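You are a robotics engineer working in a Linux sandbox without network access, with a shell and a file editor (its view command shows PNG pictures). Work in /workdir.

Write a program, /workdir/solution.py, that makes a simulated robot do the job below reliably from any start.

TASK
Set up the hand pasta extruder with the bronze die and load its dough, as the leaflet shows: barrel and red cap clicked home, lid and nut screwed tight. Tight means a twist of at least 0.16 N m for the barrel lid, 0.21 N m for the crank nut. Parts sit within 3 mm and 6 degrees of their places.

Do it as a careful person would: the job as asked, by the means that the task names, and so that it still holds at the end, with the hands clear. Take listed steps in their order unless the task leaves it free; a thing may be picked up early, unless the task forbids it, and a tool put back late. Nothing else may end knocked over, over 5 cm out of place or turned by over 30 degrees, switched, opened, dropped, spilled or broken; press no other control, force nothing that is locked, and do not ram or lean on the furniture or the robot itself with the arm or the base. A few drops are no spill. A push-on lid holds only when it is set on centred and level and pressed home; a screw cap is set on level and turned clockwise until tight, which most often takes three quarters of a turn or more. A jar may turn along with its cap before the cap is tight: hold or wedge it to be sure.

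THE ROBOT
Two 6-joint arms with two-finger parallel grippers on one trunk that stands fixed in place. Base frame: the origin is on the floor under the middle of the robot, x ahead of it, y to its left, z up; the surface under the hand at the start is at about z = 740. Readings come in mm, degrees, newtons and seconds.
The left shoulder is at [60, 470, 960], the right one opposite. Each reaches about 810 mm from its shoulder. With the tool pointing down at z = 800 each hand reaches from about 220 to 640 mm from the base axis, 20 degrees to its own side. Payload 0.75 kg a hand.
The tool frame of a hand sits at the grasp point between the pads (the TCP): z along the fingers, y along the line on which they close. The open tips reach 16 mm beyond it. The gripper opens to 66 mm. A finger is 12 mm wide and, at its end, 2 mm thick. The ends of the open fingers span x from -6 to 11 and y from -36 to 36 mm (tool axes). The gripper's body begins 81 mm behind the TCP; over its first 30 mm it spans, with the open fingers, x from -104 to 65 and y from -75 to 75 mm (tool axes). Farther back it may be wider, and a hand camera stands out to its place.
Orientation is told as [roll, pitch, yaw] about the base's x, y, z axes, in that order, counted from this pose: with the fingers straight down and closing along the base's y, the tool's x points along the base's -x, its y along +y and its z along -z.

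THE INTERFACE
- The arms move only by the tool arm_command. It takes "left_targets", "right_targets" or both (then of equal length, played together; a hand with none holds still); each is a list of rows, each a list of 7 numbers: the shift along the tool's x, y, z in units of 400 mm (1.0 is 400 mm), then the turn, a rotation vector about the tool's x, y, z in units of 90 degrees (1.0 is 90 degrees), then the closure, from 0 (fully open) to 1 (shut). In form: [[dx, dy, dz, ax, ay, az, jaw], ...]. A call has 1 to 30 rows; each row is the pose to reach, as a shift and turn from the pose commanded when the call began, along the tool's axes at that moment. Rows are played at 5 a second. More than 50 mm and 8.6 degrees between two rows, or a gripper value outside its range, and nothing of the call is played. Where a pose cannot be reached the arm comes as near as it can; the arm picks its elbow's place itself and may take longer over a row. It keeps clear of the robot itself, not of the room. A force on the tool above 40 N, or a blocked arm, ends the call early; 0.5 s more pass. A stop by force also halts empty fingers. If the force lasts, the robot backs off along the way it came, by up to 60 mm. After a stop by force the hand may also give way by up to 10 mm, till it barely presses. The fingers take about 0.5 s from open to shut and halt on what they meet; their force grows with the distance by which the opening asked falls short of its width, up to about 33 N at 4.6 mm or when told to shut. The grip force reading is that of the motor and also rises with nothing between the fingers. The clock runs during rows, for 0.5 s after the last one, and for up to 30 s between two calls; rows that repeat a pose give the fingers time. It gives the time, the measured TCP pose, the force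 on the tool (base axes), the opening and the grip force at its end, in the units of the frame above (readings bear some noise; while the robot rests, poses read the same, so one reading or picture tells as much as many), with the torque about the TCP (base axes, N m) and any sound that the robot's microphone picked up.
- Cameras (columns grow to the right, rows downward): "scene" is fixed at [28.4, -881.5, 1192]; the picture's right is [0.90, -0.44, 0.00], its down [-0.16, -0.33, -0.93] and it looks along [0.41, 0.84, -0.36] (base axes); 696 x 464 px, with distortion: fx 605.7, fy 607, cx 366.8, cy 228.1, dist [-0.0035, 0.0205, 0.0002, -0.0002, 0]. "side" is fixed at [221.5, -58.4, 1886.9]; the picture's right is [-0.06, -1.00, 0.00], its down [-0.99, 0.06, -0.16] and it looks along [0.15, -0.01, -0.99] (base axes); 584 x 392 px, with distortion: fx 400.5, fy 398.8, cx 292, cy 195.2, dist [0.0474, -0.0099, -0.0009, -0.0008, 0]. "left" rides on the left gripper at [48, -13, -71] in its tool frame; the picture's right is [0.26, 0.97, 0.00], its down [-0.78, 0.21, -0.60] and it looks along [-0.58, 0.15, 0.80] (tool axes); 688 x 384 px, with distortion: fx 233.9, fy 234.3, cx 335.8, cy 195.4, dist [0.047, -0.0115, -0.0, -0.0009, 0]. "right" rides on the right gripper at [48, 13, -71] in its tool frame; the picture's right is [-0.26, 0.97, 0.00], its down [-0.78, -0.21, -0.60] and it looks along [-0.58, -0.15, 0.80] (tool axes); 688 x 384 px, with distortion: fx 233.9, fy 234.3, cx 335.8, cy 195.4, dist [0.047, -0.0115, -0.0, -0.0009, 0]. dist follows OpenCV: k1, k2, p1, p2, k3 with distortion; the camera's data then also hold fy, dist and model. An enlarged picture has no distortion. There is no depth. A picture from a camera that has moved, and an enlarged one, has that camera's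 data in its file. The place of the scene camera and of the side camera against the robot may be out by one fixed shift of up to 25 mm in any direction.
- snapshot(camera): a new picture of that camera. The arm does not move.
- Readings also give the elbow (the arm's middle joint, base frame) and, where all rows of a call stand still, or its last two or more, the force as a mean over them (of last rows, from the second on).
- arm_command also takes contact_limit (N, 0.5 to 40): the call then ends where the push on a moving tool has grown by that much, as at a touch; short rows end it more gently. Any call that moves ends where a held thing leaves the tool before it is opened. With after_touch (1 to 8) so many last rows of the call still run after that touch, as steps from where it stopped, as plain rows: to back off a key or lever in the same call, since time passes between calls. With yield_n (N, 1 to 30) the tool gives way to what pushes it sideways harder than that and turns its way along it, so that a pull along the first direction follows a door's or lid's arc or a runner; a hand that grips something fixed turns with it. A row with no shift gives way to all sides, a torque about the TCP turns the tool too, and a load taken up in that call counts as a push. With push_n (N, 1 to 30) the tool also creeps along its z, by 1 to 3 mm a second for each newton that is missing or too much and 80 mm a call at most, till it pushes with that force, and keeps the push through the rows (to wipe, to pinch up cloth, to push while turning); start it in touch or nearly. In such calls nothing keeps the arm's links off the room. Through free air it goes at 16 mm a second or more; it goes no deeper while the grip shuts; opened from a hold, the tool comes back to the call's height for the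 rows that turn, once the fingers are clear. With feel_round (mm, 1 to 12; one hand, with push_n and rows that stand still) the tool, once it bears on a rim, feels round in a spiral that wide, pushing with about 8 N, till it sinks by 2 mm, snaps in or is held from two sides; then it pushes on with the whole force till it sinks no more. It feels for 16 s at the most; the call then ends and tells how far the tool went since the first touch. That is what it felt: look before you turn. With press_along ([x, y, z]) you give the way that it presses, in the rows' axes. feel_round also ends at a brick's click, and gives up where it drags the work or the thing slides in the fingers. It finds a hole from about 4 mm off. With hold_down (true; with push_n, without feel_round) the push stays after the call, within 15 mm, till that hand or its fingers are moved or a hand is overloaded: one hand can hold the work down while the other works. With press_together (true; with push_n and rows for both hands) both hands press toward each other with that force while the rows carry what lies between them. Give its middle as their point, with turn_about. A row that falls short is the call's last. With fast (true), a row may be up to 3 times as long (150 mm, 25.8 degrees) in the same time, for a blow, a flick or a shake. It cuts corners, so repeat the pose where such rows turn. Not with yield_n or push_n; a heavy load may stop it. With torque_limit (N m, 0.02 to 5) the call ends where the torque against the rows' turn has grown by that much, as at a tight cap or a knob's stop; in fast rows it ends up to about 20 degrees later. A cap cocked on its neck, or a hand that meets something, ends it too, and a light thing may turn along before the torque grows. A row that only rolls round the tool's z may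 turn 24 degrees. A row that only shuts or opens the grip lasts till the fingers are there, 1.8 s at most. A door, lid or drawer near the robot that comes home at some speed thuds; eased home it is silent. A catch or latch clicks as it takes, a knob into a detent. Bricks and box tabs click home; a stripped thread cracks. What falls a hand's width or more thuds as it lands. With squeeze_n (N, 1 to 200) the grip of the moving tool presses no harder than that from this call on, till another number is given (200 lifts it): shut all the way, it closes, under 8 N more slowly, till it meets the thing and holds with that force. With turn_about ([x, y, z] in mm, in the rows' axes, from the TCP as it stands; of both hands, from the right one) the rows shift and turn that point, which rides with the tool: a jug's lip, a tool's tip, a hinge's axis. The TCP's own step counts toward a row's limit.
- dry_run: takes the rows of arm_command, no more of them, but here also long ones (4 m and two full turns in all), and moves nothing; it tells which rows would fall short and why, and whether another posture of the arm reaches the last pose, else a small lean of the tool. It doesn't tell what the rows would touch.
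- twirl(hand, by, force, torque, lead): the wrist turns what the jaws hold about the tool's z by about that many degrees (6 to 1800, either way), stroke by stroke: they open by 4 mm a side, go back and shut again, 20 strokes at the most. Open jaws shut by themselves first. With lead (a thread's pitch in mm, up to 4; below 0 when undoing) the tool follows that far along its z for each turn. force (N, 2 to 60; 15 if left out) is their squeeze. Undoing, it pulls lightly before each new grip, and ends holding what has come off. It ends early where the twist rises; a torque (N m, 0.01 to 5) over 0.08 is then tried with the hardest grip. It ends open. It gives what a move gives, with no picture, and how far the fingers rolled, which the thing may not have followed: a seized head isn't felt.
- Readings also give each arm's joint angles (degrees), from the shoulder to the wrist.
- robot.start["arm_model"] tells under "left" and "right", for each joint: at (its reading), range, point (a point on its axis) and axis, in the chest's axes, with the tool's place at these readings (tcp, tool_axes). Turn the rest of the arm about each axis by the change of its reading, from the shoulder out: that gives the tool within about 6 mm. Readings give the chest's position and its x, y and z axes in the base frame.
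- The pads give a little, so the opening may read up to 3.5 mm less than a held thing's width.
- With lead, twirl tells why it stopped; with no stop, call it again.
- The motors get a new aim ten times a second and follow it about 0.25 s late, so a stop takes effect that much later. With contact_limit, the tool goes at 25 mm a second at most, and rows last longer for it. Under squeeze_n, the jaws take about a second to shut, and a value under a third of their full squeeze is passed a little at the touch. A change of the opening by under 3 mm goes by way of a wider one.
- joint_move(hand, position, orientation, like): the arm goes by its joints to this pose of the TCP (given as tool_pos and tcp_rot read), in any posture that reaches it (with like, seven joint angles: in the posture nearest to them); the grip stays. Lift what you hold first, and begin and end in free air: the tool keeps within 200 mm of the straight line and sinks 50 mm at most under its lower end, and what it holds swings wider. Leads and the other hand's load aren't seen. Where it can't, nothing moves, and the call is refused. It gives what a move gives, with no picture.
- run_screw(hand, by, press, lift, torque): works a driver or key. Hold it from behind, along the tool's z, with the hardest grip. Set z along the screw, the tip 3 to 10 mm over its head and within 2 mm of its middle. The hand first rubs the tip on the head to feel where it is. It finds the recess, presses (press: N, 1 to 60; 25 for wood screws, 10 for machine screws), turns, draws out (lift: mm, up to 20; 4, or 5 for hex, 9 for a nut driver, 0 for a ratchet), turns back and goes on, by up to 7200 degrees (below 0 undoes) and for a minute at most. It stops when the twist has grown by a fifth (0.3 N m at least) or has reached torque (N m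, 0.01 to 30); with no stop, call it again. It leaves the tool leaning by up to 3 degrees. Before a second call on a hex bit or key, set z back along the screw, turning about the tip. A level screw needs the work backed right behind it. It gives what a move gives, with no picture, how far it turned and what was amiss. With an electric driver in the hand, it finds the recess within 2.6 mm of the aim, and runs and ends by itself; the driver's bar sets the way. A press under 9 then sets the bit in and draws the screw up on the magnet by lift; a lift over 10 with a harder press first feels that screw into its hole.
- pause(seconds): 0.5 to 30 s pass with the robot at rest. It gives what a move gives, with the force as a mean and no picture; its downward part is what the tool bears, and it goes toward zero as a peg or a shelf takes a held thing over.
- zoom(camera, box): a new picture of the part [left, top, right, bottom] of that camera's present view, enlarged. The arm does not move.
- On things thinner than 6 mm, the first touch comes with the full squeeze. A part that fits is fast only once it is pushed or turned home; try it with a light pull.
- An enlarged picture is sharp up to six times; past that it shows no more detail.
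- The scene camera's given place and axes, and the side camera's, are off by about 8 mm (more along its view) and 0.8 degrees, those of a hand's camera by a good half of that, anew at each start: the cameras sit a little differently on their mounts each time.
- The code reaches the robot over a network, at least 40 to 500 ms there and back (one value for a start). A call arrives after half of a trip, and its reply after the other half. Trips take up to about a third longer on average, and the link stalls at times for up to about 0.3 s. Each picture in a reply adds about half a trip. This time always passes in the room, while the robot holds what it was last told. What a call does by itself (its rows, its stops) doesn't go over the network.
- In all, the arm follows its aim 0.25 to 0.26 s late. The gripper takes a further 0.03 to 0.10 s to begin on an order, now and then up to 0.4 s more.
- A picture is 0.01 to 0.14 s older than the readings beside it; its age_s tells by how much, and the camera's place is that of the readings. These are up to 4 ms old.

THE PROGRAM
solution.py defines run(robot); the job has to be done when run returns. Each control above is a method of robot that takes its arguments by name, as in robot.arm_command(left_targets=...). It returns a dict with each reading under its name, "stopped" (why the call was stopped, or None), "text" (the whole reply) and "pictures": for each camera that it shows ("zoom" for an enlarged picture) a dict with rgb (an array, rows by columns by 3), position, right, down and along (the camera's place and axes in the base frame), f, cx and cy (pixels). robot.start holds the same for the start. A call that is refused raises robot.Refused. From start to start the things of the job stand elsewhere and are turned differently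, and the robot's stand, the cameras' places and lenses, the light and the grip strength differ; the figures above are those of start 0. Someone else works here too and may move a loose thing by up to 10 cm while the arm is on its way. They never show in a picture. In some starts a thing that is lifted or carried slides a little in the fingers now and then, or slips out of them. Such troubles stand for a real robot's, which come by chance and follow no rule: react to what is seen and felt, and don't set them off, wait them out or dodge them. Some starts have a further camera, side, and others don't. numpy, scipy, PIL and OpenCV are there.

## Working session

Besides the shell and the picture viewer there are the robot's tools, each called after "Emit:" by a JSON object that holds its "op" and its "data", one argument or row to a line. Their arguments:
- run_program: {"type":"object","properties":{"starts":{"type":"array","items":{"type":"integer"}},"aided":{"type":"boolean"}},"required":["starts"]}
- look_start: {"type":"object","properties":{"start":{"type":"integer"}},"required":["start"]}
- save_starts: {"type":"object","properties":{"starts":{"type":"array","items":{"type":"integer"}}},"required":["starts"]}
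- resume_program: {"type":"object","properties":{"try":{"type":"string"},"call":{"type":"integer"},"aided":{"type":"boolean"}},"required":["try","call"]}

Start 0 reads:
clock: 0.0
left_tool_pos: [316.1, 159.4, 1091.3]
left_tcp_rot: [0.9, 0.8, -0.2]
left_contact_force: [0.5, -0.1, 0.3]
left_torque: [-0.04, 0.03, -0.02]
left_gripper_width: 65.9
left_grasp_force: 0.0
left_joint angles: [50.4, 9.9, 0.0, 71.3, 0.1, 100.0, 50.2]
left_elbow: [130.0, 384.9, 1244.9]
right_tool_pos: [266.0, -113.2, 1082.1]
right_tcp_rot: [-1.1, 0.6, 0.3]
right_contact_force: [0.0, -0.3, 0.3]
right_torque: [0.03, -0.02, 0.01]
right_gripper_width: 65.9
right_grasp_force: 0.2
right_joint angles: [60.0, 11.7, 0.0, 70.6, 0.0, 99.0, 59.7]
right_elbow: [119.1, -366.9, 1241.9]
chest position: [-0.1, 0.0, 960.0]
chest axes: [[1.0, -0.0004, 0.0], [0.0004, 1.0, 0.0], [0.0, 0.0, 1.0]]
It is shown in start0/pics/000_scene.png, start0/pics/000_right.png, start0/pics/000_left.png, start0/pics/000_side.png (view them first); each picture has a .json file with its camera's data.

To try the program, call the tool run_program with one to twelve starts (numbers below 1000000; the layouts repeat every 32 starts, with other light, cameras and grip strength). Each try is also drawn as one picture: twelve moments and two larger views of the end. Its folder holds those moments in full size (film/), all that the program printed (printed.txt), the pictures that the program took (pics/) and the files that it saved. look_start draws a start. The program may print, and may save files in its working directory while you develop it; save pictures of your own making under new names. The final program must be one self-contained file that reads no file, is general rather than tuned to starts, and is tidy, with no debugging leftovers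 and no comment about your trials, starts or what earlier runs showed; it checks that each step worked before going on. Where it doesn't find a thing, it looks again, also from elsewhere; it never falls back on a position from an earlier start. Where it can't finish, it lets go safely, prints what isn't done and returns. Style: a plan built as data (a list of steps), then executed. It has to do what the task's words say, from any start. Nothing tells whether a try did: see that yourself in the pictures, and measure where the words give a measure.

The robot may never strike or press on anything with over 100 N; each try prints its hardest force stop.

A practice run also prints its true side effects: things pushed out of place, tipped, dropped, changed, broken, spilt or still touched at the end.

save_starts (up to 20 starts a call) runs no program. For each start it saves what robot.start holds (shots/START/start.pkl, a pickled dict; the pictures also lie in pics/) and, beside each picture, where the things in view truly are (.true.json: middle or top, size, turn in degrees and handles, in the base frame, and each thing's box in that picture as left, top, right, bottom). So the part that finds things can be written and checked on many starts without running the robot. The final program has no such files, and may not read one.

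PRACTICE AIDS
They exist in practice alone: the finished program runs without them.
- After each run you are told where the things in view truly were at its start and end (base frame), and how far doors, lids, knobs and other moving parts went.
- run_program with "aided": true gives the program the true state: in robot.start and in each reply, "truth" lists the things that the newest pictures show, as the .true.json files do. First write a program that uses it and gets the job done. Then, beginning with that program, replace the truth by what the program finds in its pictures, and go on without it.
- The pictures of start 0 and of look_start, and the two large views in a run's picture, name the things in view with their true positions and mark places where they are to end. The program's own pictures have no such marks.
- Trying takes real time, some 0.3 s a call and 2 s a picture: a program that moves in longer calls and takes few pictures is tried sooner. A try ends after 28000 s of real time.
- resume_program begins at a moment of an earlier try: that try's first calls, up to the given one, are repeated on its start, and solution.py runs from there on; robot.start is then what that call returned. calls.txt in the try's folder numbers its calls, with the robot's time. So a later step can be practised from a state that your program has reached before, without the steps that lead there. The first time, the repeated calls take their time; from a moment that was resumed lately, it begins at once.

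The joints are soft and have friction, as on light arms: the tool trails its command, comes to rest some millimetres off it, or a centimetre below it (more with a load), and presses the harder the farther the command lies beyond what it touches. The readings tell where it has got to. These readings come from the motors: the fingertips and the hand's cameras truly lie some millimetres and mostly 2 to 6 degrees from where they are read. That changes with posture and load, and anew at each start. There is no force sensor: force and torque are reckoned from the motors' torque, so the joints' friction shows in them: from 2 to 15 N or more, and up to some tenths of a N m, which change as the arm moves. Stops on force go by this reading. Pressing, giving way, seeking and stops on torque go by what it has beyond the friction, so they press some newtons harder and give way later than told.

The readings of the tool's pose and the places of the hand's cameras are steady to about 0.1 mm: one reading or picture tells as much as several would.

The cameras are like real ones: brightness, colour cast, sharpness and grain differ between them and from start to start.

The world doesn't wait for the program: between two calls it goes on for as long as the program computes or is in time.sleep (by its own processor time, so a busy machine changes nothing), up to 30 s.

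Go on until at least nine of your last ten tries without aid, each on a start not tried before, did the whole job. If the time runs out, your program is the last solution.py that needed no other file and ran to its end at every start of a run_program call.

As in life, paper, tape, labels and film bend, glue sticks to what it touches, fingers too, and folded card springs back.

```bash
cd /workdir && ls -laR . | head -50 && cat start0/pics/*.json; nproc; free -g; python3 -c "import cv2, scipy, numpy; print(cv2.__version__, scipy.__version__, numpy.__version__)"; python3 --version
```

```text
.:
total 16
drwxr-xr-x  4 agent agent 4096 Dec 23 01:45 .
drwxr-xr-x 22 root  root  4096 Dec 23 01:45 ..
drwxr-xr-x  2 agent agent 4096 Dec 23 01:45 pics
drwxr-xr-x  3 agent agent 4096 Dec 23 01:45 start0

./pics:
total 8
drwxr-xr-x 2 agent agent 4096 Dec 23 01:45 .
drwxr-xr-x 4 agent agent 4096 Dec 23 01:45 ..

./start0:
total 12
drwxr-xr-x 3 agent agent 4096 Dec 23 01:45 .
drwxr-xr-x 4 agent agent 4096 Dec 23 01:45 ..
drwxr-xr-x 2 agent agent 4096 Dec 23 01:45 pics

./start0/pics:
total 1476
drwxr-xr-x 2 agent agent   4096 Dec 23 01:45 .
drwxr-xr-x 3 agent agent   4096 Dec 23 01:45 ..
-rw-r--r-- 1 agent agent    271 Jan  1  1970 000_left.json
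-rw-r--r-- 1 agent agent 376295 Jan  1  1970 000_left.png
-rw-r--r-- 1 agent agent    273 Jan  1  1970 000_right.json
-rw-r--r-- 1 agent agent 348039 Jan  1  1970 000_right.png
-rw-r--r-- 1 agent agent    273 Jan  1  1970 000_scene.json
-rw-r--r-- 1 agent agent 398876 Jan  1  1970 000_scene.png
-rw-r--r-- 1 agent agent    276 Jan  1  1970 000_side.json
-rw-r--r-- 1 agent agent 358143 Jan  1  1970 000_side.png
{"position": [269.4, 145.8, 1162.9], "right": [-0.2502, 0.968, 0.0177], "down": [0.7852, 0.1922, 0.5886], "along": [0.5664, 0.1613, -0.8082], "f": 233.9, "cx": 335.8, "cy": 195.4, "fy": 234.3, "dist": [0.047, -0.0115, -0.0, -0.0009, 0], "model": "radial", "age_s": 0.038}{"position": [218.4, -99.7, 1152.0], "right": [0.2529, 0.9672, -0.021], "down": [0.7827, -0.1918, 0.5921], "along": [0.5687, -0.1662, -0.8055], "f": 233.9, "cx": 335.8, "cy": 195.4, "fy": 234.3, "dist": [0.047, -0.0115, -0.0, -0.0009, 0], "model": "radial", "age_s": 0.026}{"position": [28.4, -881.5, 1192.0], "right": [0.8996, -0.4366, 0.0], "down": [-0.158, -0.3255, -0.9322], "along": [0.407, 0.8387, -0.3618], "f": 605.7, "cx": 366.8, "cy": 228.1, "fy": 607.0, "dist": [-0.0035, 0.0205, 0.0002, -0.0002, 0], "model": "radial", "age_s": 0.034}{"position": [221.5, -58.4, 1886.9], "right": [-0.0648, -0.9979, 0.0], "down": [-0.9858, 0.064, -0.1552], "along": [0.1549, -0.0101, -0.9879], "f": 400.5, "cx": 292.0, "cy": 195.2, "fy": 398.8, "dist": [0.0474, -0.0099, -0.0009, -0.0008, 0], "model": "radial", "age_s": 0.023}2
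               total        used        free      shared  buff/cache   available
Mem:               3           0           3           0           0           3
Swap:              0           0           0
4.12.0 1.16.1 2.3.5
Python 3.13.15
```

View /workdir/start0/pics/000_scene.png

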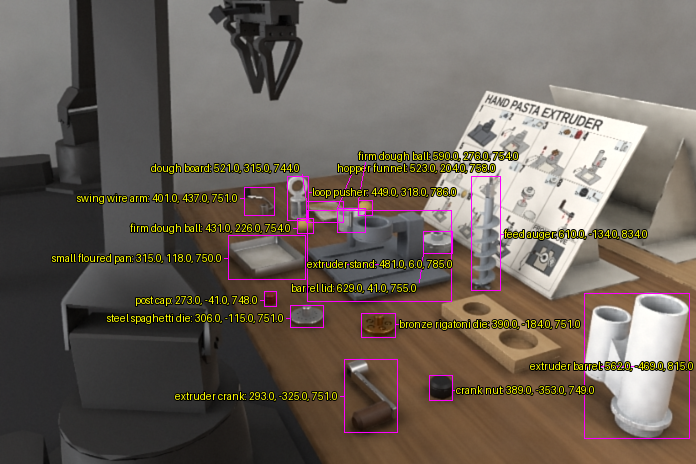

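View /workdir/start0/pics/000_right.png

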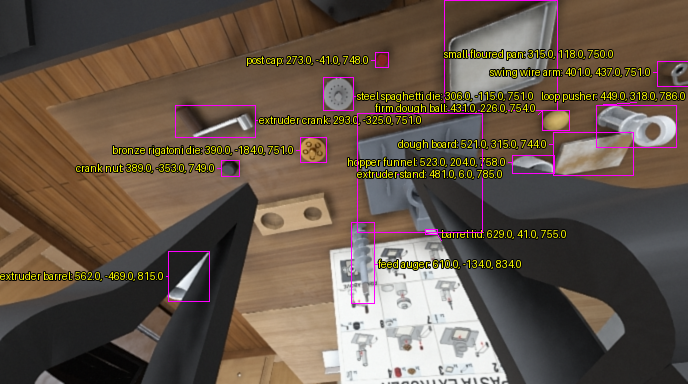

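View /workdir/start0/pics/000_left.png

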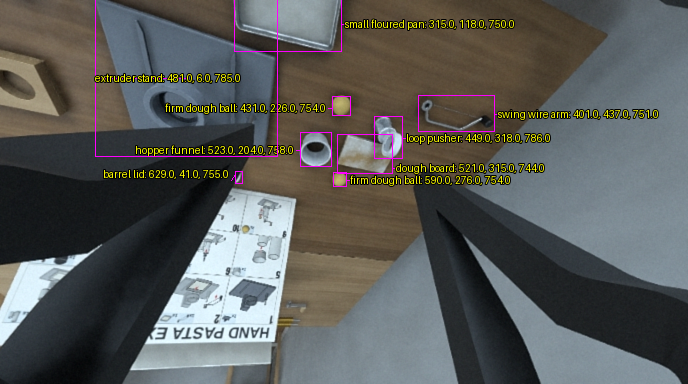

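View /workdir/start0/pics/000_side.png

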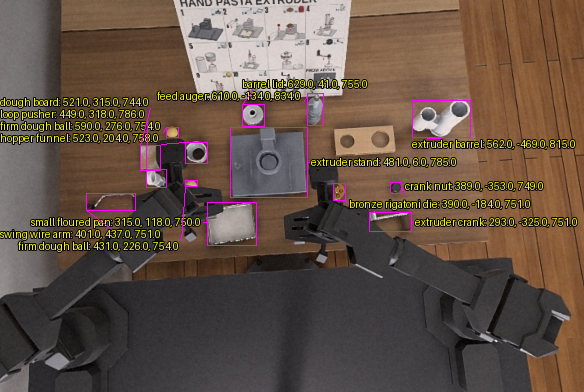

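```bash
cd /workdir && cat > solution.py <<'EOF'
import pickle
def run(robot):
    print(robot.start.keys())
    print(robot.start["text"])
    print(robot.start["arm_model"])
    for t in robot.start.get("truth", []): print(t)
    print([m for m in dir(robot) if not m.startswith('_')])
    for box in ([420,80,660,310],[450,95,560,175],[530,110,650,200],[430,140,550,230],[510,160,630,250],[420,190,540,280],[490,210,610,300]):
        r = robot.zoom(camera="scene", box=box)
        print(r["text"], r["pictures"]["zoom"]["rgb"].shape)
    r = robot.zoom(camera="side", box=[170,0,360,110])
    r = robot.zoom(camera="right", box=[325,230,525,384])
    r = robot.zoom(camera="left", box=[100,185,310,350])
EOF
```

```text
(no output)
```

Emit:
{"op": "run_program", "data": {
  "starts": [0],
  "aided": true
}}

```text
start 0: the program ran to its end; ended at 1 s after 10 calls; force stops 0; side effects: none; picture: runs/001_start0/film.png
truly, at the start (base frame, mm): small floured pan middle [315.0, 118.0, 750.0], turned -175.0 degrees; swing wire arm middle [401.0, 437.0, 751.0], turned 90.0 degrees; bronze rigatoni die middle [390.0, -184.0, 751.0], turned -165.0 degrees; hopper funnel middle [523.0, 204.0, 758.0], turned -82.0 degrees; feed auger middle [610.0, -134.0, 834.0], turned 101.0 degrees; extruder crank middle [293.0, -325.0, 751.0], turned -83.0 degrees; firm dough ball middle [590.0, 276.0, 754.0], turned -146.0 degrees; firm dough ball middle [431.0, 226.0, 754.0], turned -3.0 degrees; loop pusher middle [449.0, 318.0, 786.0], turned 86.0 degrees; post cap middle [273.0, -41.0, 748.0], turned -165.0 degrees; extruder barrel middle [562.0, -469.0, 815.0], turned 85.0 degrees; barrel lid middle [629.0, 41.0, 755.0], turned 176.0 degrees; crank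 nut middle [389.0, -353.0, 749.0], turned -50.0 degrees; steel spaghetti die middle [306.0, -115.0, 751.0], turned -90.0 degrees; extruder stand middle [481.0, 6.0, 785.0], turned -90.0 degrees; dough board middle [521.0, 315.0, 744.0], turned -90.0 degrees
truly, at the end (base frame, mm): small floured pan middle [315.0, 118.0, 750.0], turned -175.0 degrees; swing wire arm middle [401.0, 437.0, 751.0], turned 90.0 degrees; bronze rigatoni die middle [390.0, -184.0, 751.0], turned -165.0 degrees; hopper funnel middle [523.0, 204.0, 758.0], turned -82.0 degrees; feed auger middle [610.0, -134.0, 834.0], turned 101.0 degrees; extruder crank middle [293.0, -325.0, 751.0], turned -83.0 degrees; firm dough ball middle [590.0, 276.0, 754.0], turned -146.0 degrees; firm dough ball middle [431.0, 226.0, 754.0], turned -3.0 degrees; loop pusher middle [449.0, 318.0, 786.0], turned 86.0 degrees; post cap middle [273.0, -41.0, 748.0], turned -165.0 degrees; extruder barrel middle [562.0, -469.0, 815.0], turned 85.0 degrees; barrel lid middle [629.0, 41.0, 755.0], turned 176.0 degrees; crank nut middle [389.0, -353.0, 749.0], turned -50.0 degrees; steel spaghetti die middle [306.0, -115.0, 751.0], turned -90.0 degrees; extruder stand middle [481.0, 6.0, 785.0], turned -90.0 degrees; dough board middle [521.0, 315.0, 744.0], turned -90.0 degrees
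5.0], 'yaw': 90.0, 'tilt': 0, 'foot_top_z': [739.0, 764.0]}
{'name': 'bronze rigatoni die', 'centre': [390.0, -184.0, 751.0], 'size': [49.0, 49.0, 22.0], 'yaw': -165.0, 'tilt': 0, 'foot_top_z': [740.0, 762.0]}
{'name': 'hopper funnel', 'centre': [523.0, 204.0, 758.0], 'size': [59.0, 59.0, 36.0], 'yaw': -82.0, 'tilt': 0, 'foot_top_z': [740.0, 776.0]}
{'name': 'feed auger', 'centre': [610.0, -134.0, 834.0], 'size': [38.0, 37.0, 189.0], 'yaw': 101.0, 'tilt': 0, 'foot_top_z': [740.0, 929.0]}
{'name': 'extruder crank', 'centre': [293.0, -325.0, 751.0], 'size': [108.0, 22.0, 66.0], 'yaw': -83.0, 'tilt': 90, 'foot_top_z': [740.0, 762.0]}
{'name': 'firm dough ball', 'centre': [590.0, 276.0, 754.0], 'size': [31.0, 31.0, 29.0], 'yaw': -146.0, 'tilt': 0, 'foot_top_z': [740.0, 769.0]}
{'name': 'firm dough ball', 'centre': [431.0, 226.0, 754.0], 'size': [31.0, 31.0, 29.0], 'yaw': -3.0, 'tilt': 0, 'foot_top_z': [740.0, 769.0]}
{'name': 'loop pusher', 'centre': [449.0, 318.0, 786.0], 'size': [33.0, 40.0, 92.0], 'yaw': 86.0, 'tilt': 0, 'foot_top_z': [740.0, 832.0]}
{'name': 'post cap', 'centre': [273.0, -41.0, 748.0], 'size': [17.0, 17.0, 16.0], 'yaw': -165.0, 'tilt': 0, 'foot_top_z': [740.0, 756.0]}
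{'name': 'extruder barrel', 'centre': [562.0, -469.0, 815.0], 'size': [116.0, 62.0, 150.0], 'yaw': 85.0, 'tilt': 0, 'foot_top_z': [740.0, 890.0]}
{'name': 'barrel lid', 'centre': [629.0, 41.0, 755.0], 'size': [59.0, 59.0, 30.0], 'yaw': 176.0, 'tilt': 0, 'foot_top_z': [740.0, 770.0]}
{'name': 'crank nut', 'centre': [389.0, -353.0, 749.0], 'size': [28.0, 28.0, 18.0], 'yaw': -50.0, 'tilt': 0, 'foot_top_z': [740.0, 758.0]}
{'name': 'steel spaghetti die', 'centre': [306.0, -115.0, 751.0], 'size': [49.0, 49.0, 22.0], 'yaw': -90.0, 'tilt': 0, 'foot_top_z': [740.0, 762.0]}
{'name': 'extruder stand', 'centre': [481.0, 6.0, 785.0], 'size': [212.0, 180.0, 91.0], 'yaw': -90.0, 'tilt': 0, 'foot_top_z': [740.0, 831.0]}
{'name': 'dough board', 'centre': [521.0, 315.0, 744.0], 'size': [110.0, 70.0, 8.0], 'yaw': -90.0, 'tilt': 0, 'foot_top_z': [740.0, 748.0]}
['Refused', 'start']
2.00 times; it has an f, cx and cy of its own (460, 696, 3)
5.76 times; it has an f, cx and cy of its own (460, 696, 3)
5.12 times; it has an f, cx and cy of its own (460, 696, 3)
5.11 times; it has an f, cx and cy of its own (460, 696, 3)
5.12 times; it has an f, cx and cy of its own (460, 696, 3)
5.12 times; it has an f, cx and cy of its own (460, 696, 3)
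5.12 times; it has an f, cx and cy of its own (460, 696, 3)
```

Emit:
{"op": "save_starts", "data": {
  "starts": [0,1,2,3,4,5,6,7,8,9,10,11,12,13,14,15,16,17,18,19]
}}

```text
shots/0: start.pkl, pics/000_scene.true.json, pics/000_right.true.json, pics/000_left.true.json, pics/000_side.true.json
shots/1: start.pkl, pics/000_scene.true.json, pics/000_right.true.json, pics/000_left.true.json, pics/000_side.true.json
shots/2: start.pkl, pics/000_scene.true.json, pics/000_right.true.json, pics/000_left.true.json, pics/000_side.true.json
shots/3: start.pkl, pics/000_scene.true.json, pics/000_right.true.json, pics/000_left.true.json, pics/000_side.true.json
shots/4: start.pkl, pics/000_scene.true.json, pics/000_right.true.json, pics/000_left.true.json, pics/000_side.true.json
shots/5: start.pkl, pics/000_scene.true.json, pics/000_right.true.json, pics/000_left.true.json, pics/000_side.true.json
shots/6: start.pkl, pics/000_scene.true.json, pics/000_right.true.json, pics/000_left.true.json, pics/000_side.true.json
shots/7: start.pkl, pics/000_scene.true.json, pics/000_right.true.json, pics/000_left.true.json, pics/000_side.true.json
shots/8: start.pkl, pics/000_scene.true.json, pics/000_right.true.json, pics/000_left.true.json, pics/000_side.true.json
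shots/9: start.pkl, pics/000_scene.true.json, pics/000_right.true.json, pics/000_left.true.json, pics/000_side.true.json
shots/10: start.pkl, pics/000_scene.true.json, pics/000_right.true.json, pics/000_left.true.json, pics/000_side.true.json
shots/11: start.pkl, pics/000_scene.true.json, pics/000_right.true.json, pics/000_left.true.json, pics/000_side.true.json
shots/12: start.pkl, pics/000_scene.true.json, pics/000_right.true.json, pics/000_left.true.json, pics/000_side.true.json
shots/13: start.pkl, pics/000_scene.true.json, pics/000_right.true.json, pics/000_left.true.json, pics/000_side.true.json
shots/14: start.pkl, pics/000_scene.true.json, pics/000_right.true.json, pics/000_left.true.json, pics/000_side.true.json
shots/15: start.pkl, pics/000_scene.true.json, pics/000_right.true.json, pics/000_left.true.json, pics/000_side.true.json
shots/16: start.pkl, pics/000_scene.true.json, pics/000_right.true.json, pics/000_left.true.json, pics/000_side.true.json
shots/17: start.pkl, pics/000_scene.true.json, pics/000_right.true.json, pics/000_left.true.json, pics/000_side.true.json
shots/18: start.pkl, pics/000_scene.true.json, pics/000_right.true.json, pics/000_left.true.json, pics/000_side.true.json
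shots/19: start.pkl, pics/000_scene.true.json, pics/000_right.true.json, pics/000_left.true.json, pics/000_side.true.json
```

```bash
cd /workdir && ls -R runs/001_start0 shots/0 | head -80; cat runs/001_start0/printed.txt | head -60; cat runs/001_start0/calls.txt; cat shots/0/pics/000_scene.true.json | head -c 2000
```

```text
runs/001_start0:
calls.txt
film
film.png
pics
printed.txt
solution.py

runs/001_start0/film:
00_0s.png
01_0s.png
02_0s.png
03_0s.png
04_0s.png
05_0s.png
06_1s.png
07_1s.png
08_1s.png
09_1s.png
10_1s.png
11_1s.png

runs/001_start0/pics:
000_left.json
000_left.png
000_right.json
000_right.png
000_scene.json
000_scene.png
000_side.json
000_side.png
001_zoom.json
001_zoom.png
002_zoom.json
002_zoom.png
003_zoom.json
003_zoom.png
004_zoom.json
004_zoom.png
005_zoom.json
005_zoom.png
006_zoom.json
006_zoom.png
007_zoom.json
007_zoom.png
008_zoom.json
008_zoom.png
009_zoom.json
009_zoom.png
010_zoom.json
010_zoom.png

shots/0:
pics
start.pkl

shots/0/pics:
000_left.json
000_left.png
000_left.true.json
000_right.json
000_right.png
000_right.true.json
000_scene.json
000_scene.png
000_scene.true.json
000_side.json
000_side.png
000_side.true.json
dict_keys(['stopped', 'text', 'clock', 'left_tool_pos', 'left_tcp_rot', 'left_contact_force', 'left_torque', 'left_gripper_width', 'left_grasp_force', 'left_joint angles', 'left_elbow', 'right_tool_pos', 'right_tcp_rot', 'right_contact_force', 'right_torque', 'right_gripper_width', 'right_grasp_force', 'right_joint angles', 'right_elbow', 'chest position', 'chest axes', 'truth', 'pictures', 'arm_model'])
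clock: 0.0
left_tool_pos: [316.1, 159.4, 1091.3]
left_tcp_rot: [0.9, 0.8, -0.2]
left_contact_force: [0.5, -0.1, 0.3]
left_torque: [-0.04, 0.03, -0.02]
left_gripper_width: 65.9
left_grasp_force: 0.0
left_joint angles: [50.4, 9.9, 0.0, 71.3, 0.1, 100.0, 50.2]
left_elbow: [130.0, 384.9, 1244.9]
right_tool_pos: [266.0, -113.2, 1082.1]
right_tcp_rot: [-1.1, 0.6, 0.3]
right_contact_force: [0.0, -0.3, 0.3]
right_torque: [0.03, -0.02, 0.01]
right_gripper_width: 65.9
right_grasp_force: 0.2
right_joint angles: [60.0, 11.7, 0.0, 70.6, 0.0, 99.0, 59.7]
right_elbow: [119.1, -366.9, 1241.9]
chest position: [-0.1, 0.0, 960.0]
chest axes: [[1.0, -0.0004, 0.0], [0.0004, 1.0, 0.0], [0.0, 0.0, 1.0]]
{'left': {'at': [50.45, 9.87, 0.0, 71.33, 0.1, 100.03, 50.19], 'range': [[-175.0, 175.0], [-104.0, 70.0], [0.0, 0.0], [2.0, 178.0], [-175.0, 175.0], [-105.0, 126.0], [-175.0, 175.0]], 'point': [[60.0, 470.0, -48.0], [60.0, 470.0, 0.0], [60.0, 470.0, 0.0], [130.1, 385.1, 285.4], [256.0, 232.7, 315.9], [318.9, 156.5, 331.2], [317.3, 158.1, 226.5]], 'axis': [[0.0, 0.0, -1.0], [0.771, 0.6368, 0.0], [0.0, 0.0, 0.0], [0.771, 0.6368, 0.0], [-0.6293, 0.762, -0.153], [0.7712, 0.6366, -0.0017], [0.015, -0.0155, 0.9998]], 'slides': [False, False, False, False, False, False, False], 'tcp': [316.0, 159.6, 131.5], 'tool_axes': [[-0.9999, 0.0039, 0.0142], [0.0041, 0.9999, 0.0154], [-0.0142, 0.0155, -0.9998]]}, 'right': {'at': [60.0, 11.69, 0.0, 70.61, 0.03, 98.97, 59.65], 'range': [[-175.0, 175.0], [-104.0, 70.0], [0.0, 0.0], [2.0, 178.0], [-175.0, 175.0], [-105.0, 126.0], [-175.0, 175.0]], 'point': [[60.0, -470.0, -48.1], [60.0, -470.0, 0.0], [60.0, -470.0, 0.0], [119.6, -366.9, 281.7], [218.7, -195.2, 308.5], [268.2, -109.4, 321.9], [267.0, -111.4, 217.2]], 'axis': [[0.0, 0.0, 1.0], [-0.866, 0.5001, 0.0], [0.0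, 0.0, 0.0], [-0.866, 0.5001, 0.0], [0.4956, 0.8582, 0.1341], [-0.866, 0.5, 0.0006], [-0.0115, -0.0188, -0.9998]], 'slides': [False, False, False, False, False, False, False], 'tcp': [266.0, -113.2, 122.2], 'tool_axes': [[-0.9999, -0.0052, 0.0108], [-0.0054, 0.9998, -0.0187], [-0.0107, -0.0188, -0.9998]]}}
{'name': 'small floured pan', 'centre': [315.0, 118.0, 750.0], 'size': [100.0, 130.0, 20.0], 'yaw': -175.0, 'tilt': 0, 'foot_top_z': [740.0, 760.0]}
{'name': 'swing wire arm', 'centre': [401.0, 437.0, 751.0], 'size': [152.0, 43.0, 25.0], 'yaw': 90.0, 'tilt': 0, 'foot_top_z': [739.0, 764.0]}
{'name': 'bronze rigatoni die', 'centre': [390.0, -184.0, 751.0], 'size': [49.0, 49.0, 22.0], 'yaw': -165.0, 'tilt': 0, 'foot_top_z': [740.0, 762.0]}
{'name': 'hopper funnel', 'centre': [523.0, 204.0, 758.0], 'size': [59.0, 59.0, 36.0], 'yaw': -82.0, 'tilt': 0, 'foot_top_z': [740.0, 776.0]}
{'name': 'feed auger', 'centre': [610.0, -134.0, 834.0], 'size': [38.0, 37.0, 189.0], 'yaw': 101.0, 'tilt': 0, 'foot_top_z': [740.0, 929.0]}
{'name': 'extruder crank', 'centre': [293.0, -325.0, 751.0], 'size': [108.0, 22.0, 66.0], 'yaw': -83.0, 'tilt': 90, 'foot_top_z': [740.0, 762.0]}
{'name': 'firm dough ball', 'centre': [590.0, 276.0, 754.0], 'size': [31.0, 31.0, 29.0], 'yaw': -146.0, 'tilt': 0, 'foot_top_z': [740.0, 769.0]}
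{'name': 'firm dough ball', 'centre': [431.0, 226.0, 754.0], 'size': [31.0, 31.0, 29.0], 'yaw': -3.0, 'tilt': 0, 'foot_top_z': [740.0, 769.0]}
{'name': 'loop pusher', 'centre': [449.0, 318.0, 786.0], 'size': [33.0, 40.0, 92.0], 'yaw': 86.0, 'tilt': 0, 'foot_top_z': [740.0, 832.0]}
{'name': 'post cap', 'centre': [273.0, -41.0, 748.0], 'size': [17.0, 17.0, 16.0], 'yaw': -165.0, 'tilt': 0, 'foot_top_z': [740.0, 756.0]}
{'name': 'extruder barrel', 'centre': [562.0, -469.0, 815.0], 'size': [116.0, 62.0, 150.0], 'yaw': 85.0, 'tilt': 0, 'foot_top_z': [740.0, 890.0]}
{'name': 'barrel lid', 'centre': [629.0, 41.0, 755.0], 'size': [59.0, 59.0, 30.0], 'yaw': 176.0, 'tilt': 0, 'foot_top_z': [740.0, 770.0]}
{'name': 'crank nut', 'centre': [389.0, -353.0, 749.0], 'size': [28.0, 28.0, 18.0], 'yaw': -50.0, 'tilt': 0, 'foot_top_z': [740.0, 758.0]}
{'name': 'steel spaghetti die', 'centre': [306.0, -115.0, 751.0], 'size': [49.0, 49.0, 22.0], 'yaw': -90.0, 'tilt': 0, 'foot_top_z': [740.0, 762.0]}
{'name': 'extruder stand', 'centre': [481.0, 6.0, 785.0], 'size': [212.0, 180.0, 91.0], 'yaw': -90.0, 'tilt': 0, 'foot_top_z': [740.0, 831.0]}
{'name': 'dough board', 'centre': [521.0, 315.0, 744.0], 'size': [110.0, 70.0, 8.0], 'yaw': -90.0, 'tilt': 0, 'foot_top_z': [740.0, 748.0]}
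['Refused', 'start']
2.00 times; it has an f, cx and cy of its own (460, 696, 3)
5.76 times; it has an f, cx and cy of its own (460, 696, 3)
5.12 times; it has an f, cx and cy of its own (460, 696, 3)
5.11 times; it has an f, cx and cy of its own (460, 696, 3)
5.12 times; it has an f, cx and cy of its own (460, 696, 3)
5.12 times; it has an f, cx and cy of its own (460, 696, 3)
5.12 times; it has an f, cx and cy of its own (460, 696, 3)
1 0.1 s zoom
2 0.2 s zoom
3 0.4 s zoom
4 0.5 s zoom
5 0.6 s zoom
6 0.8 s zoom
7 0.9 s zoom
8 1.0 s zoom
9 1.2 s zoom
10 1.3 s zoom
{"time_s": 0.0, "things": [{"name": "small floured pan", "centre": [315.0, 118.0, 750.0], "size": [100.0, 130.0, 20.0], "yaw": -175.0, "tilt": 0, "foot_top_z": [740.0, 760.0], "box": [228, 235, 305, 279]}, {"name": "swing wire arm", "centre": [401.0, 437.0, 751.0], "size": [152.0, 43.0, 25.0], "yaw": 90.0, "tilt": 0, "foot_top_z": [739.0, 764.0], "box": [244, 187, 274, 215]}, {"name": "bronze rigatoni die", "centre": [390.0, -184.0, 751.0], "size": [49.0, 49.0, 22.0], "yaw": -165.0, "tilt": 0, "foot_top_z": [740.0, 762.0], "box": [361, 313, 395, 337]}, {"name": "hopper funnel", "centre": [523.0, 204.0, 758.0], "size": [59.0, 59.0, 36.0], "yaw": -82.0, "tilt": 0, "foot_top_z": [740.0, 776.0], "box": [337, 208, 365, 232]}, {"name": "feed auger", "centre": [610.0, -134.0, 834.0], "size": [38.0, 37.0, 189.0], "yaw": 101.0, "tilt": 0, "foot_top_z": [740.0, 929.0], "box": [471, 176, 500, 290]}, {"name": "extruder crank", "centre": [293.0, -325.0, 751.0], "size": [108.0, 22.0, 66.0], "yaw": -83.0, "tilt": 90, "foot_top_z": [740.0, 762.0], "box": [344, 359, 397, 432]}, {"name": "firm dough ball", "centre": [590.0, 276.0, 754.0], "size": [31.0, 31.0, 29.0], "yaw": -146.0, "tilt": 0, "foot_top_z": [740.0, 769.0], "box":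 [358, 200, 372, 215]}, {"name": "firm dough ball", "centre": [431.0, 226.0, 754.0], "size": [31.0, 31.0, 29.0], "yaw": -3.0, "tilt": 0, "foot_top_z": [740.0, 769.0], "box": [297, 218, 313, 233]}, {"name": "loop pusher", "centre": [449.0, 318.0, 786.0], "size": [33.0, 40.0, 92.0], "yaw": 86.0, "tilt": 0, "foot_top_z": [740.0, 832.0], "box": [287, 176, 308, 220]}, {"name": "post cap", "centre": [273.0, -41.0, 748.0], "size": [17.0, 17.0, 16.0], "yaw": -165.0, "tilt": 0, "foot_top_z": [740.0, 756.0], "box": [264, 291, 276, 306]}, {"name": "extruder barrel", "centre": [562.0, -469.0, 815.0], "size": [116.0, 62.0, 150.0], "yaw": 85.0, "tilt": 0, "foot_top_z": [740.0, 890.0], "box": [584, 293, 689, 438]}, {"name": "barrel lid", "centre": [629.0, 41.0, 755.0], "size"
```

View /workdir/runs/001_start0/pics/001_zoom.png

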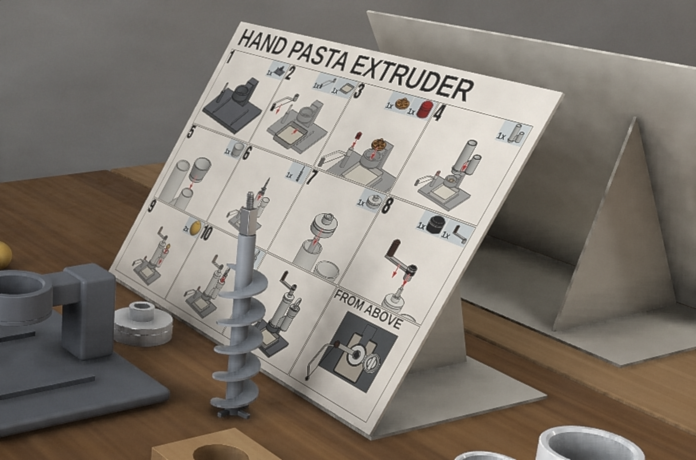

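View /workdir/runs/001_start0/pics/002_zoom.png

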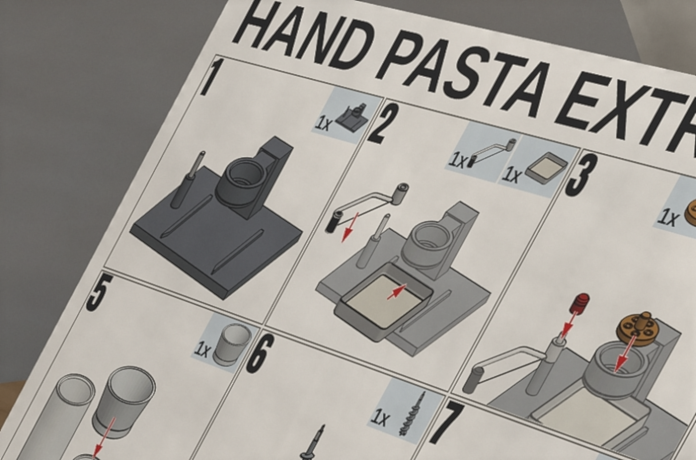

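```bash
cd /workdir && mkdir -p tools view && cat > tools/lay.py <<'EOF'
import json,glob,pickle,sys,numpy as np
def truth(s):
    T={}
    for f in glob.glob(f'/workdir/shots/{s}/pics/*.true.json'):
        for t in json.load(open(f))['things']:
            k=(t['name'],tuple(t['centre']))
            T[k]=t
    return list(T.values())
if __name__=='__main__':
    rows={}
    for s in range(int(sys.argv[1]),int(sys.argv[2])):
        st=pickle.load(open(f'shots/{s}/start.pkl','rb'))
        print(s,list(st['pictures']),st['left_tool_pos'],st['right_tool_pos'],st['pictures']['scene']['position'],st['pictures'].get('side',{}).get('position'), [ (p['rgb'].shape[:2],p['f']) for p in st['pictures'].values()])
        for t in truth(s): rows.setdefault(t['name'],[]).append((s,t))
    for n,l in rows.items():
        print(n,len(l),set((tuple(t['size']),t['tilt']) for s,t in l))
        print('   ',' '.join(f"{s}:({t['centre'][0]:.0f},{t['centre'][1]:.0f},{t['centre'][2]:.0f},{t['yaw']:.0f})" for s,t in l))
EOF
python3 tools/lay.py 0 20
```

```text
0 ['scene', 'right', 'left', 'side'] [316.1, 159.4, 1091.3] [266.0, -113.2, 1082.1] [  28.4 -881.5 1192. ] [ 221.5  -58.4 1886.9] [((464, 696), 605.7), ((384, 688), 233.9), ((384, 688), 233.9), ((392, 584), 400.5)]
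1 ['scene', 'right', 'left', 'side'] [318.3, 154.8, 1030.6] [334.8, -110.3, 989.5] [ -106.7 -1192.3  1462.4] [ 642.1 -169.6 1877.9] [((464, 696), 633.2), ((384, 688), 233.9), ((384, 688), 233.9), ((392, 584), 422.9)]
2 ['scene', 'right', 'left', 'side'] [341.7, 392.0, 994.0] [350.0, 2.5, 962.0] [ 140.5 -732.6 1157.9] [  63.4  -28.7 2140.4] [((464, 696), 614.1), ((384, 688), 233.9), ((384, 688), 233.9), ((392, 584), 523.1)]
3 ['scene', 'right', 'left', 'side'] [355.6, 219.9, 1009.3] [344.9, -72.8, 1014.6] [ 248.7 -830.5 1252.5] [  99.6 -267.7 2106.4] [((464, 696), 503.0), ((384, 688), 233.9), ((384, 688), 233.9), ((392, 584), 523.1)]
4 ['scene', 'right', 'left', 'side'] [396.4, 225.0, 985.7] [330.5, -121.6, 1006.1] [ 326.2 -877.4 1165.4] [ 148.8 -211.7 1796.7] [((464, 696), 570.3), ((384, 688), 233.9), ((384, 688), 233.9), ((392, 584), 434.8)]
5 ['scene', 'right', 'left', 'side'] [399.6, 241.1, 1036.3] [345.2, -68.4, 963.9] [ 206.4 -834.7 1173.5] [  90.1 -125.2 1744.9] [((464, 696), 589.9), ((384, 688), 233.9), ((384, 688), 233.9), ((392, 584), 465.5)]
6 ['scene', 'right', 'left', 'side'] [393.7, 267.9, 1006.2] [343.4, -74.8, 983.7] [ -178.2 -1136.5  1463.9] [ 175.7  -45.2 1893.7] [((464, 696), 633.2), ((384, 688), 233.9), ((384, 688), 233.9), ((392, 584), 400.6)]
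7 ['scene', 'right', 'left', 'side'] [310.1, 281.0, 1074.1] [346.6, -57.0, 963.1] [ 206.1 -799.6 1194.7] [ 279.5 -133.6 1812.8] [((464, 696), 538.6), ((384, 688), 233.9), ((384, 688), 233.9), ((392, 584), 423.0)]
8 ['scene', 'right', 'left', 'side'] [338.4, 246.0, 1074.6] [336.7, -102.2, 996.8] [  14.2 -791.5 1148.1] [ 513.6  -26.1 1846.3] [((464, 696), 627.0), ((384, 688), 233.9), ((384, 688), 233.9), ((392, 584), 366.7)]
9 ['scene', 'right', 'left', 'side'] [336.5, 107.0, 1010.9] [337.9, -246.2, 1083.3] [ 265.9 -957.4 1211.6] [  78.5 -150.5 2213.5] [((464, 696), 504.8), ((384, 688), 233.9), ((384, 688), 233.9), ((392, 584), 523.1)]
10 ['scene', 'right', 'left', 'side'] [373.9, 185.9, 998.8] [325.7, -135.0, 1013.1] [ 247.3 -898.8 1158.9] [ -10.4 -210.8 2111.6] [((464, 696), 525.9), ((384, 688), 233.9), ((384, 688), 233.9), ((392, 584), 523.1)]
11 ['scene', 'right', 'left', 'side'] [417.2, 392.5, 988.8] [350.8, 1.6, 962.3] [1058.2 -678.2 1148.4] [ 189.1  -75.9 1868.1] [((464, 696), 633.2), ((384, 688), 233.9), ((384, 688), 233.9), ((392, 584), 470.5)]
12 ['scene', 'right', 'left', 'side'] [361.1, 271.5, 1077.5] [275.8, -86.2, 1078.0] [   65.8 -1213.7  1445.3] [ 118.6  -50.9 1874.2] [((464, 696), 633.2), ((384, 688), 233.9), ((384, 688), 233.9), ((392, 584), 461.1)]
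13 ['scene', 'right', 'left', 'side'] [370.2, 193.3, 989.9] [278.6, -76.4, 1064.6] [  101.6 -1049.2  1380.3] [ 151.3  230.6 1781.5] [((464, 696), 633.2), ((384, 688), 233.9), ((384, 688), 233.9), ((392, 584), 395.8)]
14 ['scene', 'right', 'left', 'side'] [331.4, 307.7, 1025.1] [346.2, -59.0, 963.3] [  52.1 -781.2 1283. ] [ 206.  -219.5 1830.7] [((464, 696), 538.0), ((384, 688), 233.9), ((384, 688), 233.9), ((392, 584), 370.5)]
15 ['scene', 'right', 'left', 'side'] [418.3, 359.3, 1015.0] [343.4, -75.6, 994.2] [ 350.8 -749.9 1126.6] [  86.7   49.3 1770. ] [((464, 696), 631.5), ((384, 688), 233.9), ((384, 688), 233.9), ((392, 584), 508.1)]
16 ['scene', 'right', 'left', 'side'] [320.1, 151.2, 1018.0] [277.8, -78.4, 1080.3] [ 305.8 -769.5 1298.3] [ 252.8  -82.7 1837.1] [((464, 696), 563.2), ((384, 688), 233.9), ((384, 688), 233.9), ((392, 584), 468.9)]
17 ['scene', 'right', 'left', 'side'] [419.4, 401.8, 1049.1] [350.6, -2.7, 984.3] [1009.3 -605.6 1220.6] [ 225.9 -137.3 1835.4] [((464, 696), 607.5), ((384, 688), 233.9), ((384, 688), 233.9), ((392, 584), 398.1)]
18 ['scene', 'right', 'left', 'side'] [375.8, 259.6, 1010.4] [344.7, -67.9, 963.4] [ 140.  -939.7 1210.8] [ 533.9  135.3 1887.8] [((464, 696), 633.2), ((384, 688), 233.9), ((384, 688), 233.9), ((392, 584), 381.6)]
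19 ['scene', 'right', 'left', 'side'] [376.8, 334.5, 1003.5] [349.0, -47.2, 1012.2] [  286.5 -1183.6  1312.4] [  66.7   57.3 1823.4] [((464, 696), 633.2), ((384, 688), 233.9), ((384, 688), 233.9), ((392, 584), 488.4)]
small floured pan 20 {((100.0, 130.0, 20.0), 0)}
    0:(315,118,750,-175) 1:(368,241,750,-83) 2:(348,285,750,-85) 3:(365,166,750,71) 4:(393,225,750,-123) 5:(305,146,750,3) 6:(380,230,750,-79) 7:(375,212,750,-75) 8:(422,169,750,133) 9:(359,157,750,113) 10:(421,152,750,-89) 11:(436,243,750,-100) 12:(366,176,750,-178) 13:(338,242,750,-102) 14:(361,309,750,-82) 15:(367,431,750,-77) 16:(480,299,750,-71) 17:(315,222,750,-8) 18:(364,184,750,-176) 19:(387,342,750,-93)
swing wire arm 20 {((152.0, 43.0, 25.0), 0)}
    0:(401,437,751,90) 1:(384,404,751,96) 2:(348,537,751,21) 3:(390,351,751,89) 4:(416,354,751,180) 5:(363,387,751,-175) 6:(371,399,751,-124) 7:(352,379,751,-160) 8:(577,384,751,-9) 9:(357,334,751,5) 10:(356,372,751,-69) 11:(524,561,751,167) 12:(416,430,751,110) 13:(341,425,751,63) 14:(355,436,751,165) 15:(443,544,751,5) 16:(505,539,751,19) 17:(309,441,751,-121) 18:(391,396,751,-69) 19:(325,514,751,31)
bronze rigatoni die 20 {((49.0, 49.0, 22.0), 0)}
    0:(390,-184,751,-165) 1:(290,-290,751,-156) 2:(310,-129,751,92) 3:(287,-51,751,-91) 4:(372,-216,751,11) 5:(328,-186,751,86) 6:(337,37,751,-150) 7:(343,-347,751,-166) 8:(384,-336,751,169) 9:(294,-259,751,-21) 10:(376,6,751,119) 11:(416,26,751,-53) 12:(645,-265,751,-74) 13:(390,-147,751,78) 14:(302,76,751,180) 15:(346,89,751,174) 16:(377,-166,751,58) 17:(296,-188,751,-14) 18:(371,-91,751,-161) 19:(307,83,751,86)
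hopper funnel 20 {((59.0, 59.0, 36.0), 0)}
    0:(523,204,758,-82) 1:(316,81,758,20) 2:(574,291,758,-11) 3:(310,296,758,-169) 4:(343,-16,758,25) 5:(529,190,758,-77) 6:(729,267,758,65) 7:(508,465,758,-154) 8:(717,237,758,-113) 9:(301,-64,758,133) 10:(460,280,758,21) 11:(411,396,758,8) 12:(501,140,758,-79) 13:(323,102,758,154) 14:(513,217,758,103) 15:(575,280,758,65) 16:(422,68,758,-125) 17:(551,426,758,91) 18:(596,124,758,159) 19:(670,333,758,76)
feed auger 20 {((38.0, 37.0, 189.0), 0)}
    0:(610,-134,834,101) 1:(565,-166,834,164) 2:(517,-45,834,-23) 3:(468,-426,834,52) 4:(347,-334,834,-139) 5:(420,-417,834,-65) 6:(623,-17,834,116) 7:(605,-206,834,51) 8:(688,108,834,48) 9:(595,-207,834,84) 10:(624,-459,834,-168) 11:(725,-145,834,-61) 12:(469,-217,834,-131) 13:(632,-246,834,-10) 14:(585,-106,834,126) 15:(622,-56,834,-5) 16:(703,-107,834,-105) 17:(310,-322,834,-25) 18:(468,-492,834,123) 19:(292,-227,834,131)
extruder crank 20 {((108.0, 22.0, 66.0), 90)}
    0:(293,-325,751,-83) 1:(378,-301,751,-88) 2:(401,-144,751,-93) 3:(302,-370,751,-71) 4:(457,-327,751,-73) 5:(428,-253,751,-72) 6:(312,-288,751,-76) 7:(444,-335,751,-101) 8:(486,-377,751,-77) 9:(424,-365,751,-111) 10:(428,-340,751,-98) 11:(502,-269,751,-70) 12:(393,-346,751,-115) 13:(405,-278,751,-81) 14:(333,-271,751,-104) 15:(419,-152,751,-73) 16:(532,-275,751,-86) 17:(413,-346,751,-81) 18:(430,-294,751,-107) 19:(374,-310,751,-99)
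firm dough ball 40 {((31.0, 31.0, 29.0), 54), ((31.0, 31.0, 29.0), 0), ((31.0, 31.0, 29.0), 53)}
    0:(590,276,754,-146) 0:(431,226,754,-3) 1:(535,171,754,-15) 1:(635,-12,754,21) 2:(446,383,754,76) 2:(674,394,754,-126) 3:(596,185,754,-15) 3:(294,29,754,-45) 4:(699,234,754,-99) 4:(493,470,754,7) 5:(450,191,754,155) 5:(316,299,754,-140) 6:(615,109,754,140) 6:(653,225,754,-90) 7:(522,313,762,63) 7:(665,111,754,142) 8:(554,146,754,122) 8:(409,-21,754,-86) 9:(584,116,754,13) 9:(529,378,754,93) 10:(361,259,754,-90) 10:(685,172,754,101) 11:(553,435,755,45) 11:(386,144,754,159) 12:(601,182,762,24) 12:(605,44,754,-78) 13:(590,233,754,144) 13:(639,302,754,-77) 14:(651,298,754,-159) 14:(684,424,754,89) 15:(377,249,754,-8) 15:(495,370,754,-170) 16:(404,157,754,-159) 16:(689,213,754,-102) 17:(474,492,754,122) 17:(399,238,755,12) 18:(504,147,754,104) 18:(654,55,754,180) 19:(465,225,754,-128) 19:(569,254,754,116)
loop pusher 20 {((33.0, 40.0, 92.0), 0)}
    0:(449,318,786,86) 1:(495,443,786,113) 2:(279,422,786,153) 3:(511,357,786,74) 4:(595,202,786,-82) 5:(621,347,786,180) 6:(579,449,786,-26) 7:(633,216,786,-66) 8:(519,303,786,149) 9:(432,477,786,70) 10:(692,278,786,133) 11:(660,286,786,-164) 12:(468,289,786,-152) 13:(434,383,786,-106) 14:(522,478,786,5) 15:(651,415,786,-126) 16:(756,378,786,46) 17:(562,205,786,159) 18:(664,226,786,-129) 19:(670,243,786,-23)
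post cap 20 {((17.0, 17.0, 16.0), 0)}
    0:(273,-41,748,-165) 1:(617,-128,748,83) 2:(501,260,748,165) 3:(340,-52,748,164) 4:(402,99,748,117) 5:(462,-157,748,-81) 6:(271,191,748,83) 7:(370,104,748,-25) 8:(357,-33,748,-142) 9:(391,-243,748,-82) 10:(368,-86,748,-11) 11:(682,210,748,82) 12:(315,68,748,96) 13:(304,30,748,-26) 14:(284,215,748,-15) 15:(521,-40,748,81) 16:(420,-5,748,162) 17:(504,168,748,-85) 18:(403,-5,748,57) 19:(346,159,748,-140)
extruder barrel 20 {((116.0, 62.0, 150.0), 55), ((116.0, 62.0, 150.0), 0), ((116.0, 62.0, 150.0), 93)}
    0:(562,-469,815,85) 1:(522,-520,766,-129) 2:(482,-298,815,90) 3:(707,-350,815,-27) 4:(654,-181,815,82) 5:(673,-287,815,-50) 6:(443,-482,766,144) 7:(691,-373,815,168) 8:(689,-330,815,166) 9:(631,-453,815,135) 10:(538,-425,821,-90) 11:(583,-420,815,-176) 12:(589,-506,815,-93) 13:(653,-83,796,114) 14:(645,-335,815,-43) 15:(554,-255,821,-92) 16:(731,-342,815,49) 17:(653,-401,815,14) 18:(701,-495,766,-120) 19:(546,-411,815,14)
barrel lid 20 {((59.0, 59.0, 30.0), 0)}
    0:(629,41,755,176) 1:(605,-318,755,31) 2:(320,163,755,158) 3:(626,-209,755,-83) 4:(454,-189,755,-74) 5:(311,-318,755,-148) 6:(420,-218,755,-4) 7:(432,-217,755,-73) 8:(520,-219,755,-143) 9:(367,-524,755,-119) 10:(320,-353,755,161) 11:(517,-148,755,178) 12:(343,-466,755,-92) 13:(625,-11,755,-177) 14:(387,-118,755,-9) 15:(318,-116,755,101) 16:(484,-172,755,-86) 17:(299,-33,755,-59) 18:(713,-266,755,-127) 19:(390,-162,755,39)
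crank nut 20 {((28.0, 28.0, 18.0), 0)}
    0:(389,-353,749,-50) 1:(357,-201,749,29) 2:(292,-214,749,46) 3:(404,-299,749,-158) 4:(613,-420,749,-91) 5:(339,-20,749,-146) 6:(411,-343,749,13) 7:(347,-230,749,-116) 8:(398,-82,749,-154) 9:(291,-360,749,24) 10:(401,-483,749,2) 11:(366,-347,749,141) 12:(309,-80,749,98) 13:(256,-329,749,77) 14:(330,-394,749,172) 15:(653,-238,749,-76) 16:(614,-363,749,90) 17:(517,-147,749,-12) 18:(350,-7,749,7) 19:(639,-323,749,97)
steel spaghetti die 20 {((49.0, 49.0, 22.0), 0)}
    0:(306,-115,751,-90) 1:(306,-115,751,-90) 2:(306,-15,751,-90) 3:(306,-165,751,-90) 4:(356,-115,751,-90) 5:(306,-115,751,-90) 6:(306,-115,751,-90) 7:(356,-115,751,-90) 8:(406,-165,751,-90) 9:(306,-165,751,-90) 10:(356,-165,751,-90) 11:(406,-65,751,-90) 12:(306,-165,751,-90) 13:(306,-65,751,-90) 14:(306,-65,751,-90) 15:(356,-15,751,-90) 16:(406,-65,751,-90) 17:(306,-115,751,-90) 18:(356,-165,751,-90) 19:(306,-65,751,-90)
extruder stand 19 {((212.0, 180.0, 91.0), 0)}
    0:(481,6,785,-90) 1:(481,6,785,-90) 2:(481,106,785,-90) 3:(481,-44,785,-90) 4:(531,6,785,-90) 5:(481,6,785,-90) 6:(481,6,785,-90) 7:(531,6,785,-90) 8:(581,-44,785,-90) 9:(481,-44,785,-90) 10:(531,-44,785,-90) 11:(581,56,785,-90) 12:(481,-44,785,-90) 13:(481,56,785,-90) 14:(481,56,785,-90) 16:(581,56,785,-90) 17:(481,6,785,-90) 18:(531,-44,785,-90) 19:(481,56,785,-90)
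dough board 17 {((110.0, 70.0, 8.0), 0)}
    0:(521,315,744,-90) 2:(521,415,744,-90) 3:(521,265,744,-90) 4:(571,315,744,-90) 5:(521,315,744,-90) 6:(521,315,744,-90) 7:(539,285,744,-110) 8:(621,265,744,-90) 9:(521,265,744,-90) 10:(571,265,744,-90) 11:(606,408,744,-83) 12:(616,230,744,-125) 13:(521,365,744,-90) 15:(571,415,744,-90) 17:(455,280,744,-100) 18:(571,265,744,-90) 19:(521,365,744,-90)
drying block 3 {((170.0, 76.0, 20.0), 0)}
    1:(495,-323,750,-94) 14:(531,-225,750,-90) 15:(556,-184,750,-92)
```

```bash
cd /workdir && cat > tools/mont.py <<'EOF'
import sys,cv2,numpy as np
def mont(ims,cols,out,scale=1.0,labels=None):
    h=max(i.shape[0] for i in ims); w=max(i.shape[1] for i in ims)
    rows=(len(ims)+cols-1)//cols
    M=np.zeros((rows*h,cols*w,3),np.uint8)
    for k,i in enumerate(ims):
        i=i.copy()
        if labels: cv2.putText(i,str(labels[k]),(3,16),0,0.55,(0,255,255),1,cv2.LINE_AA)
        M[k//cols*h:k//cols*h+i.shape[0],k%cols*w:k%cols*w+i.shape[1]]=i
    if scale!=1: M=cv2.resize(M,None,fx=scale,fy=scale,interpolation=cv2.INTER_AREA if scale<1 else cv2.INTER_CUBIC)
    cv2.imwrite(out,M)
if __name__=='__main__':
    out,cols,scale=sys.argv[1],int(sys.argv[2]),float(sys.argv[3])
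    fs=sys.argv[4:]
    mont([cv2.imread(f) for f in fs],cols,out,scale,[ '/'.join(f.replace('/pics','').split('/')[-2:]) for f in fs])
EOF
python3 tools/mont.py view/a.png 3 1 shots/{1,2,6,10,13,15}/pics/000_side.png; python3 tools/mont.py view/b.png 3 0.9 shots/{1,2,6,10,13,11}/pics/000_scene.png
```

```text
(no output)
```

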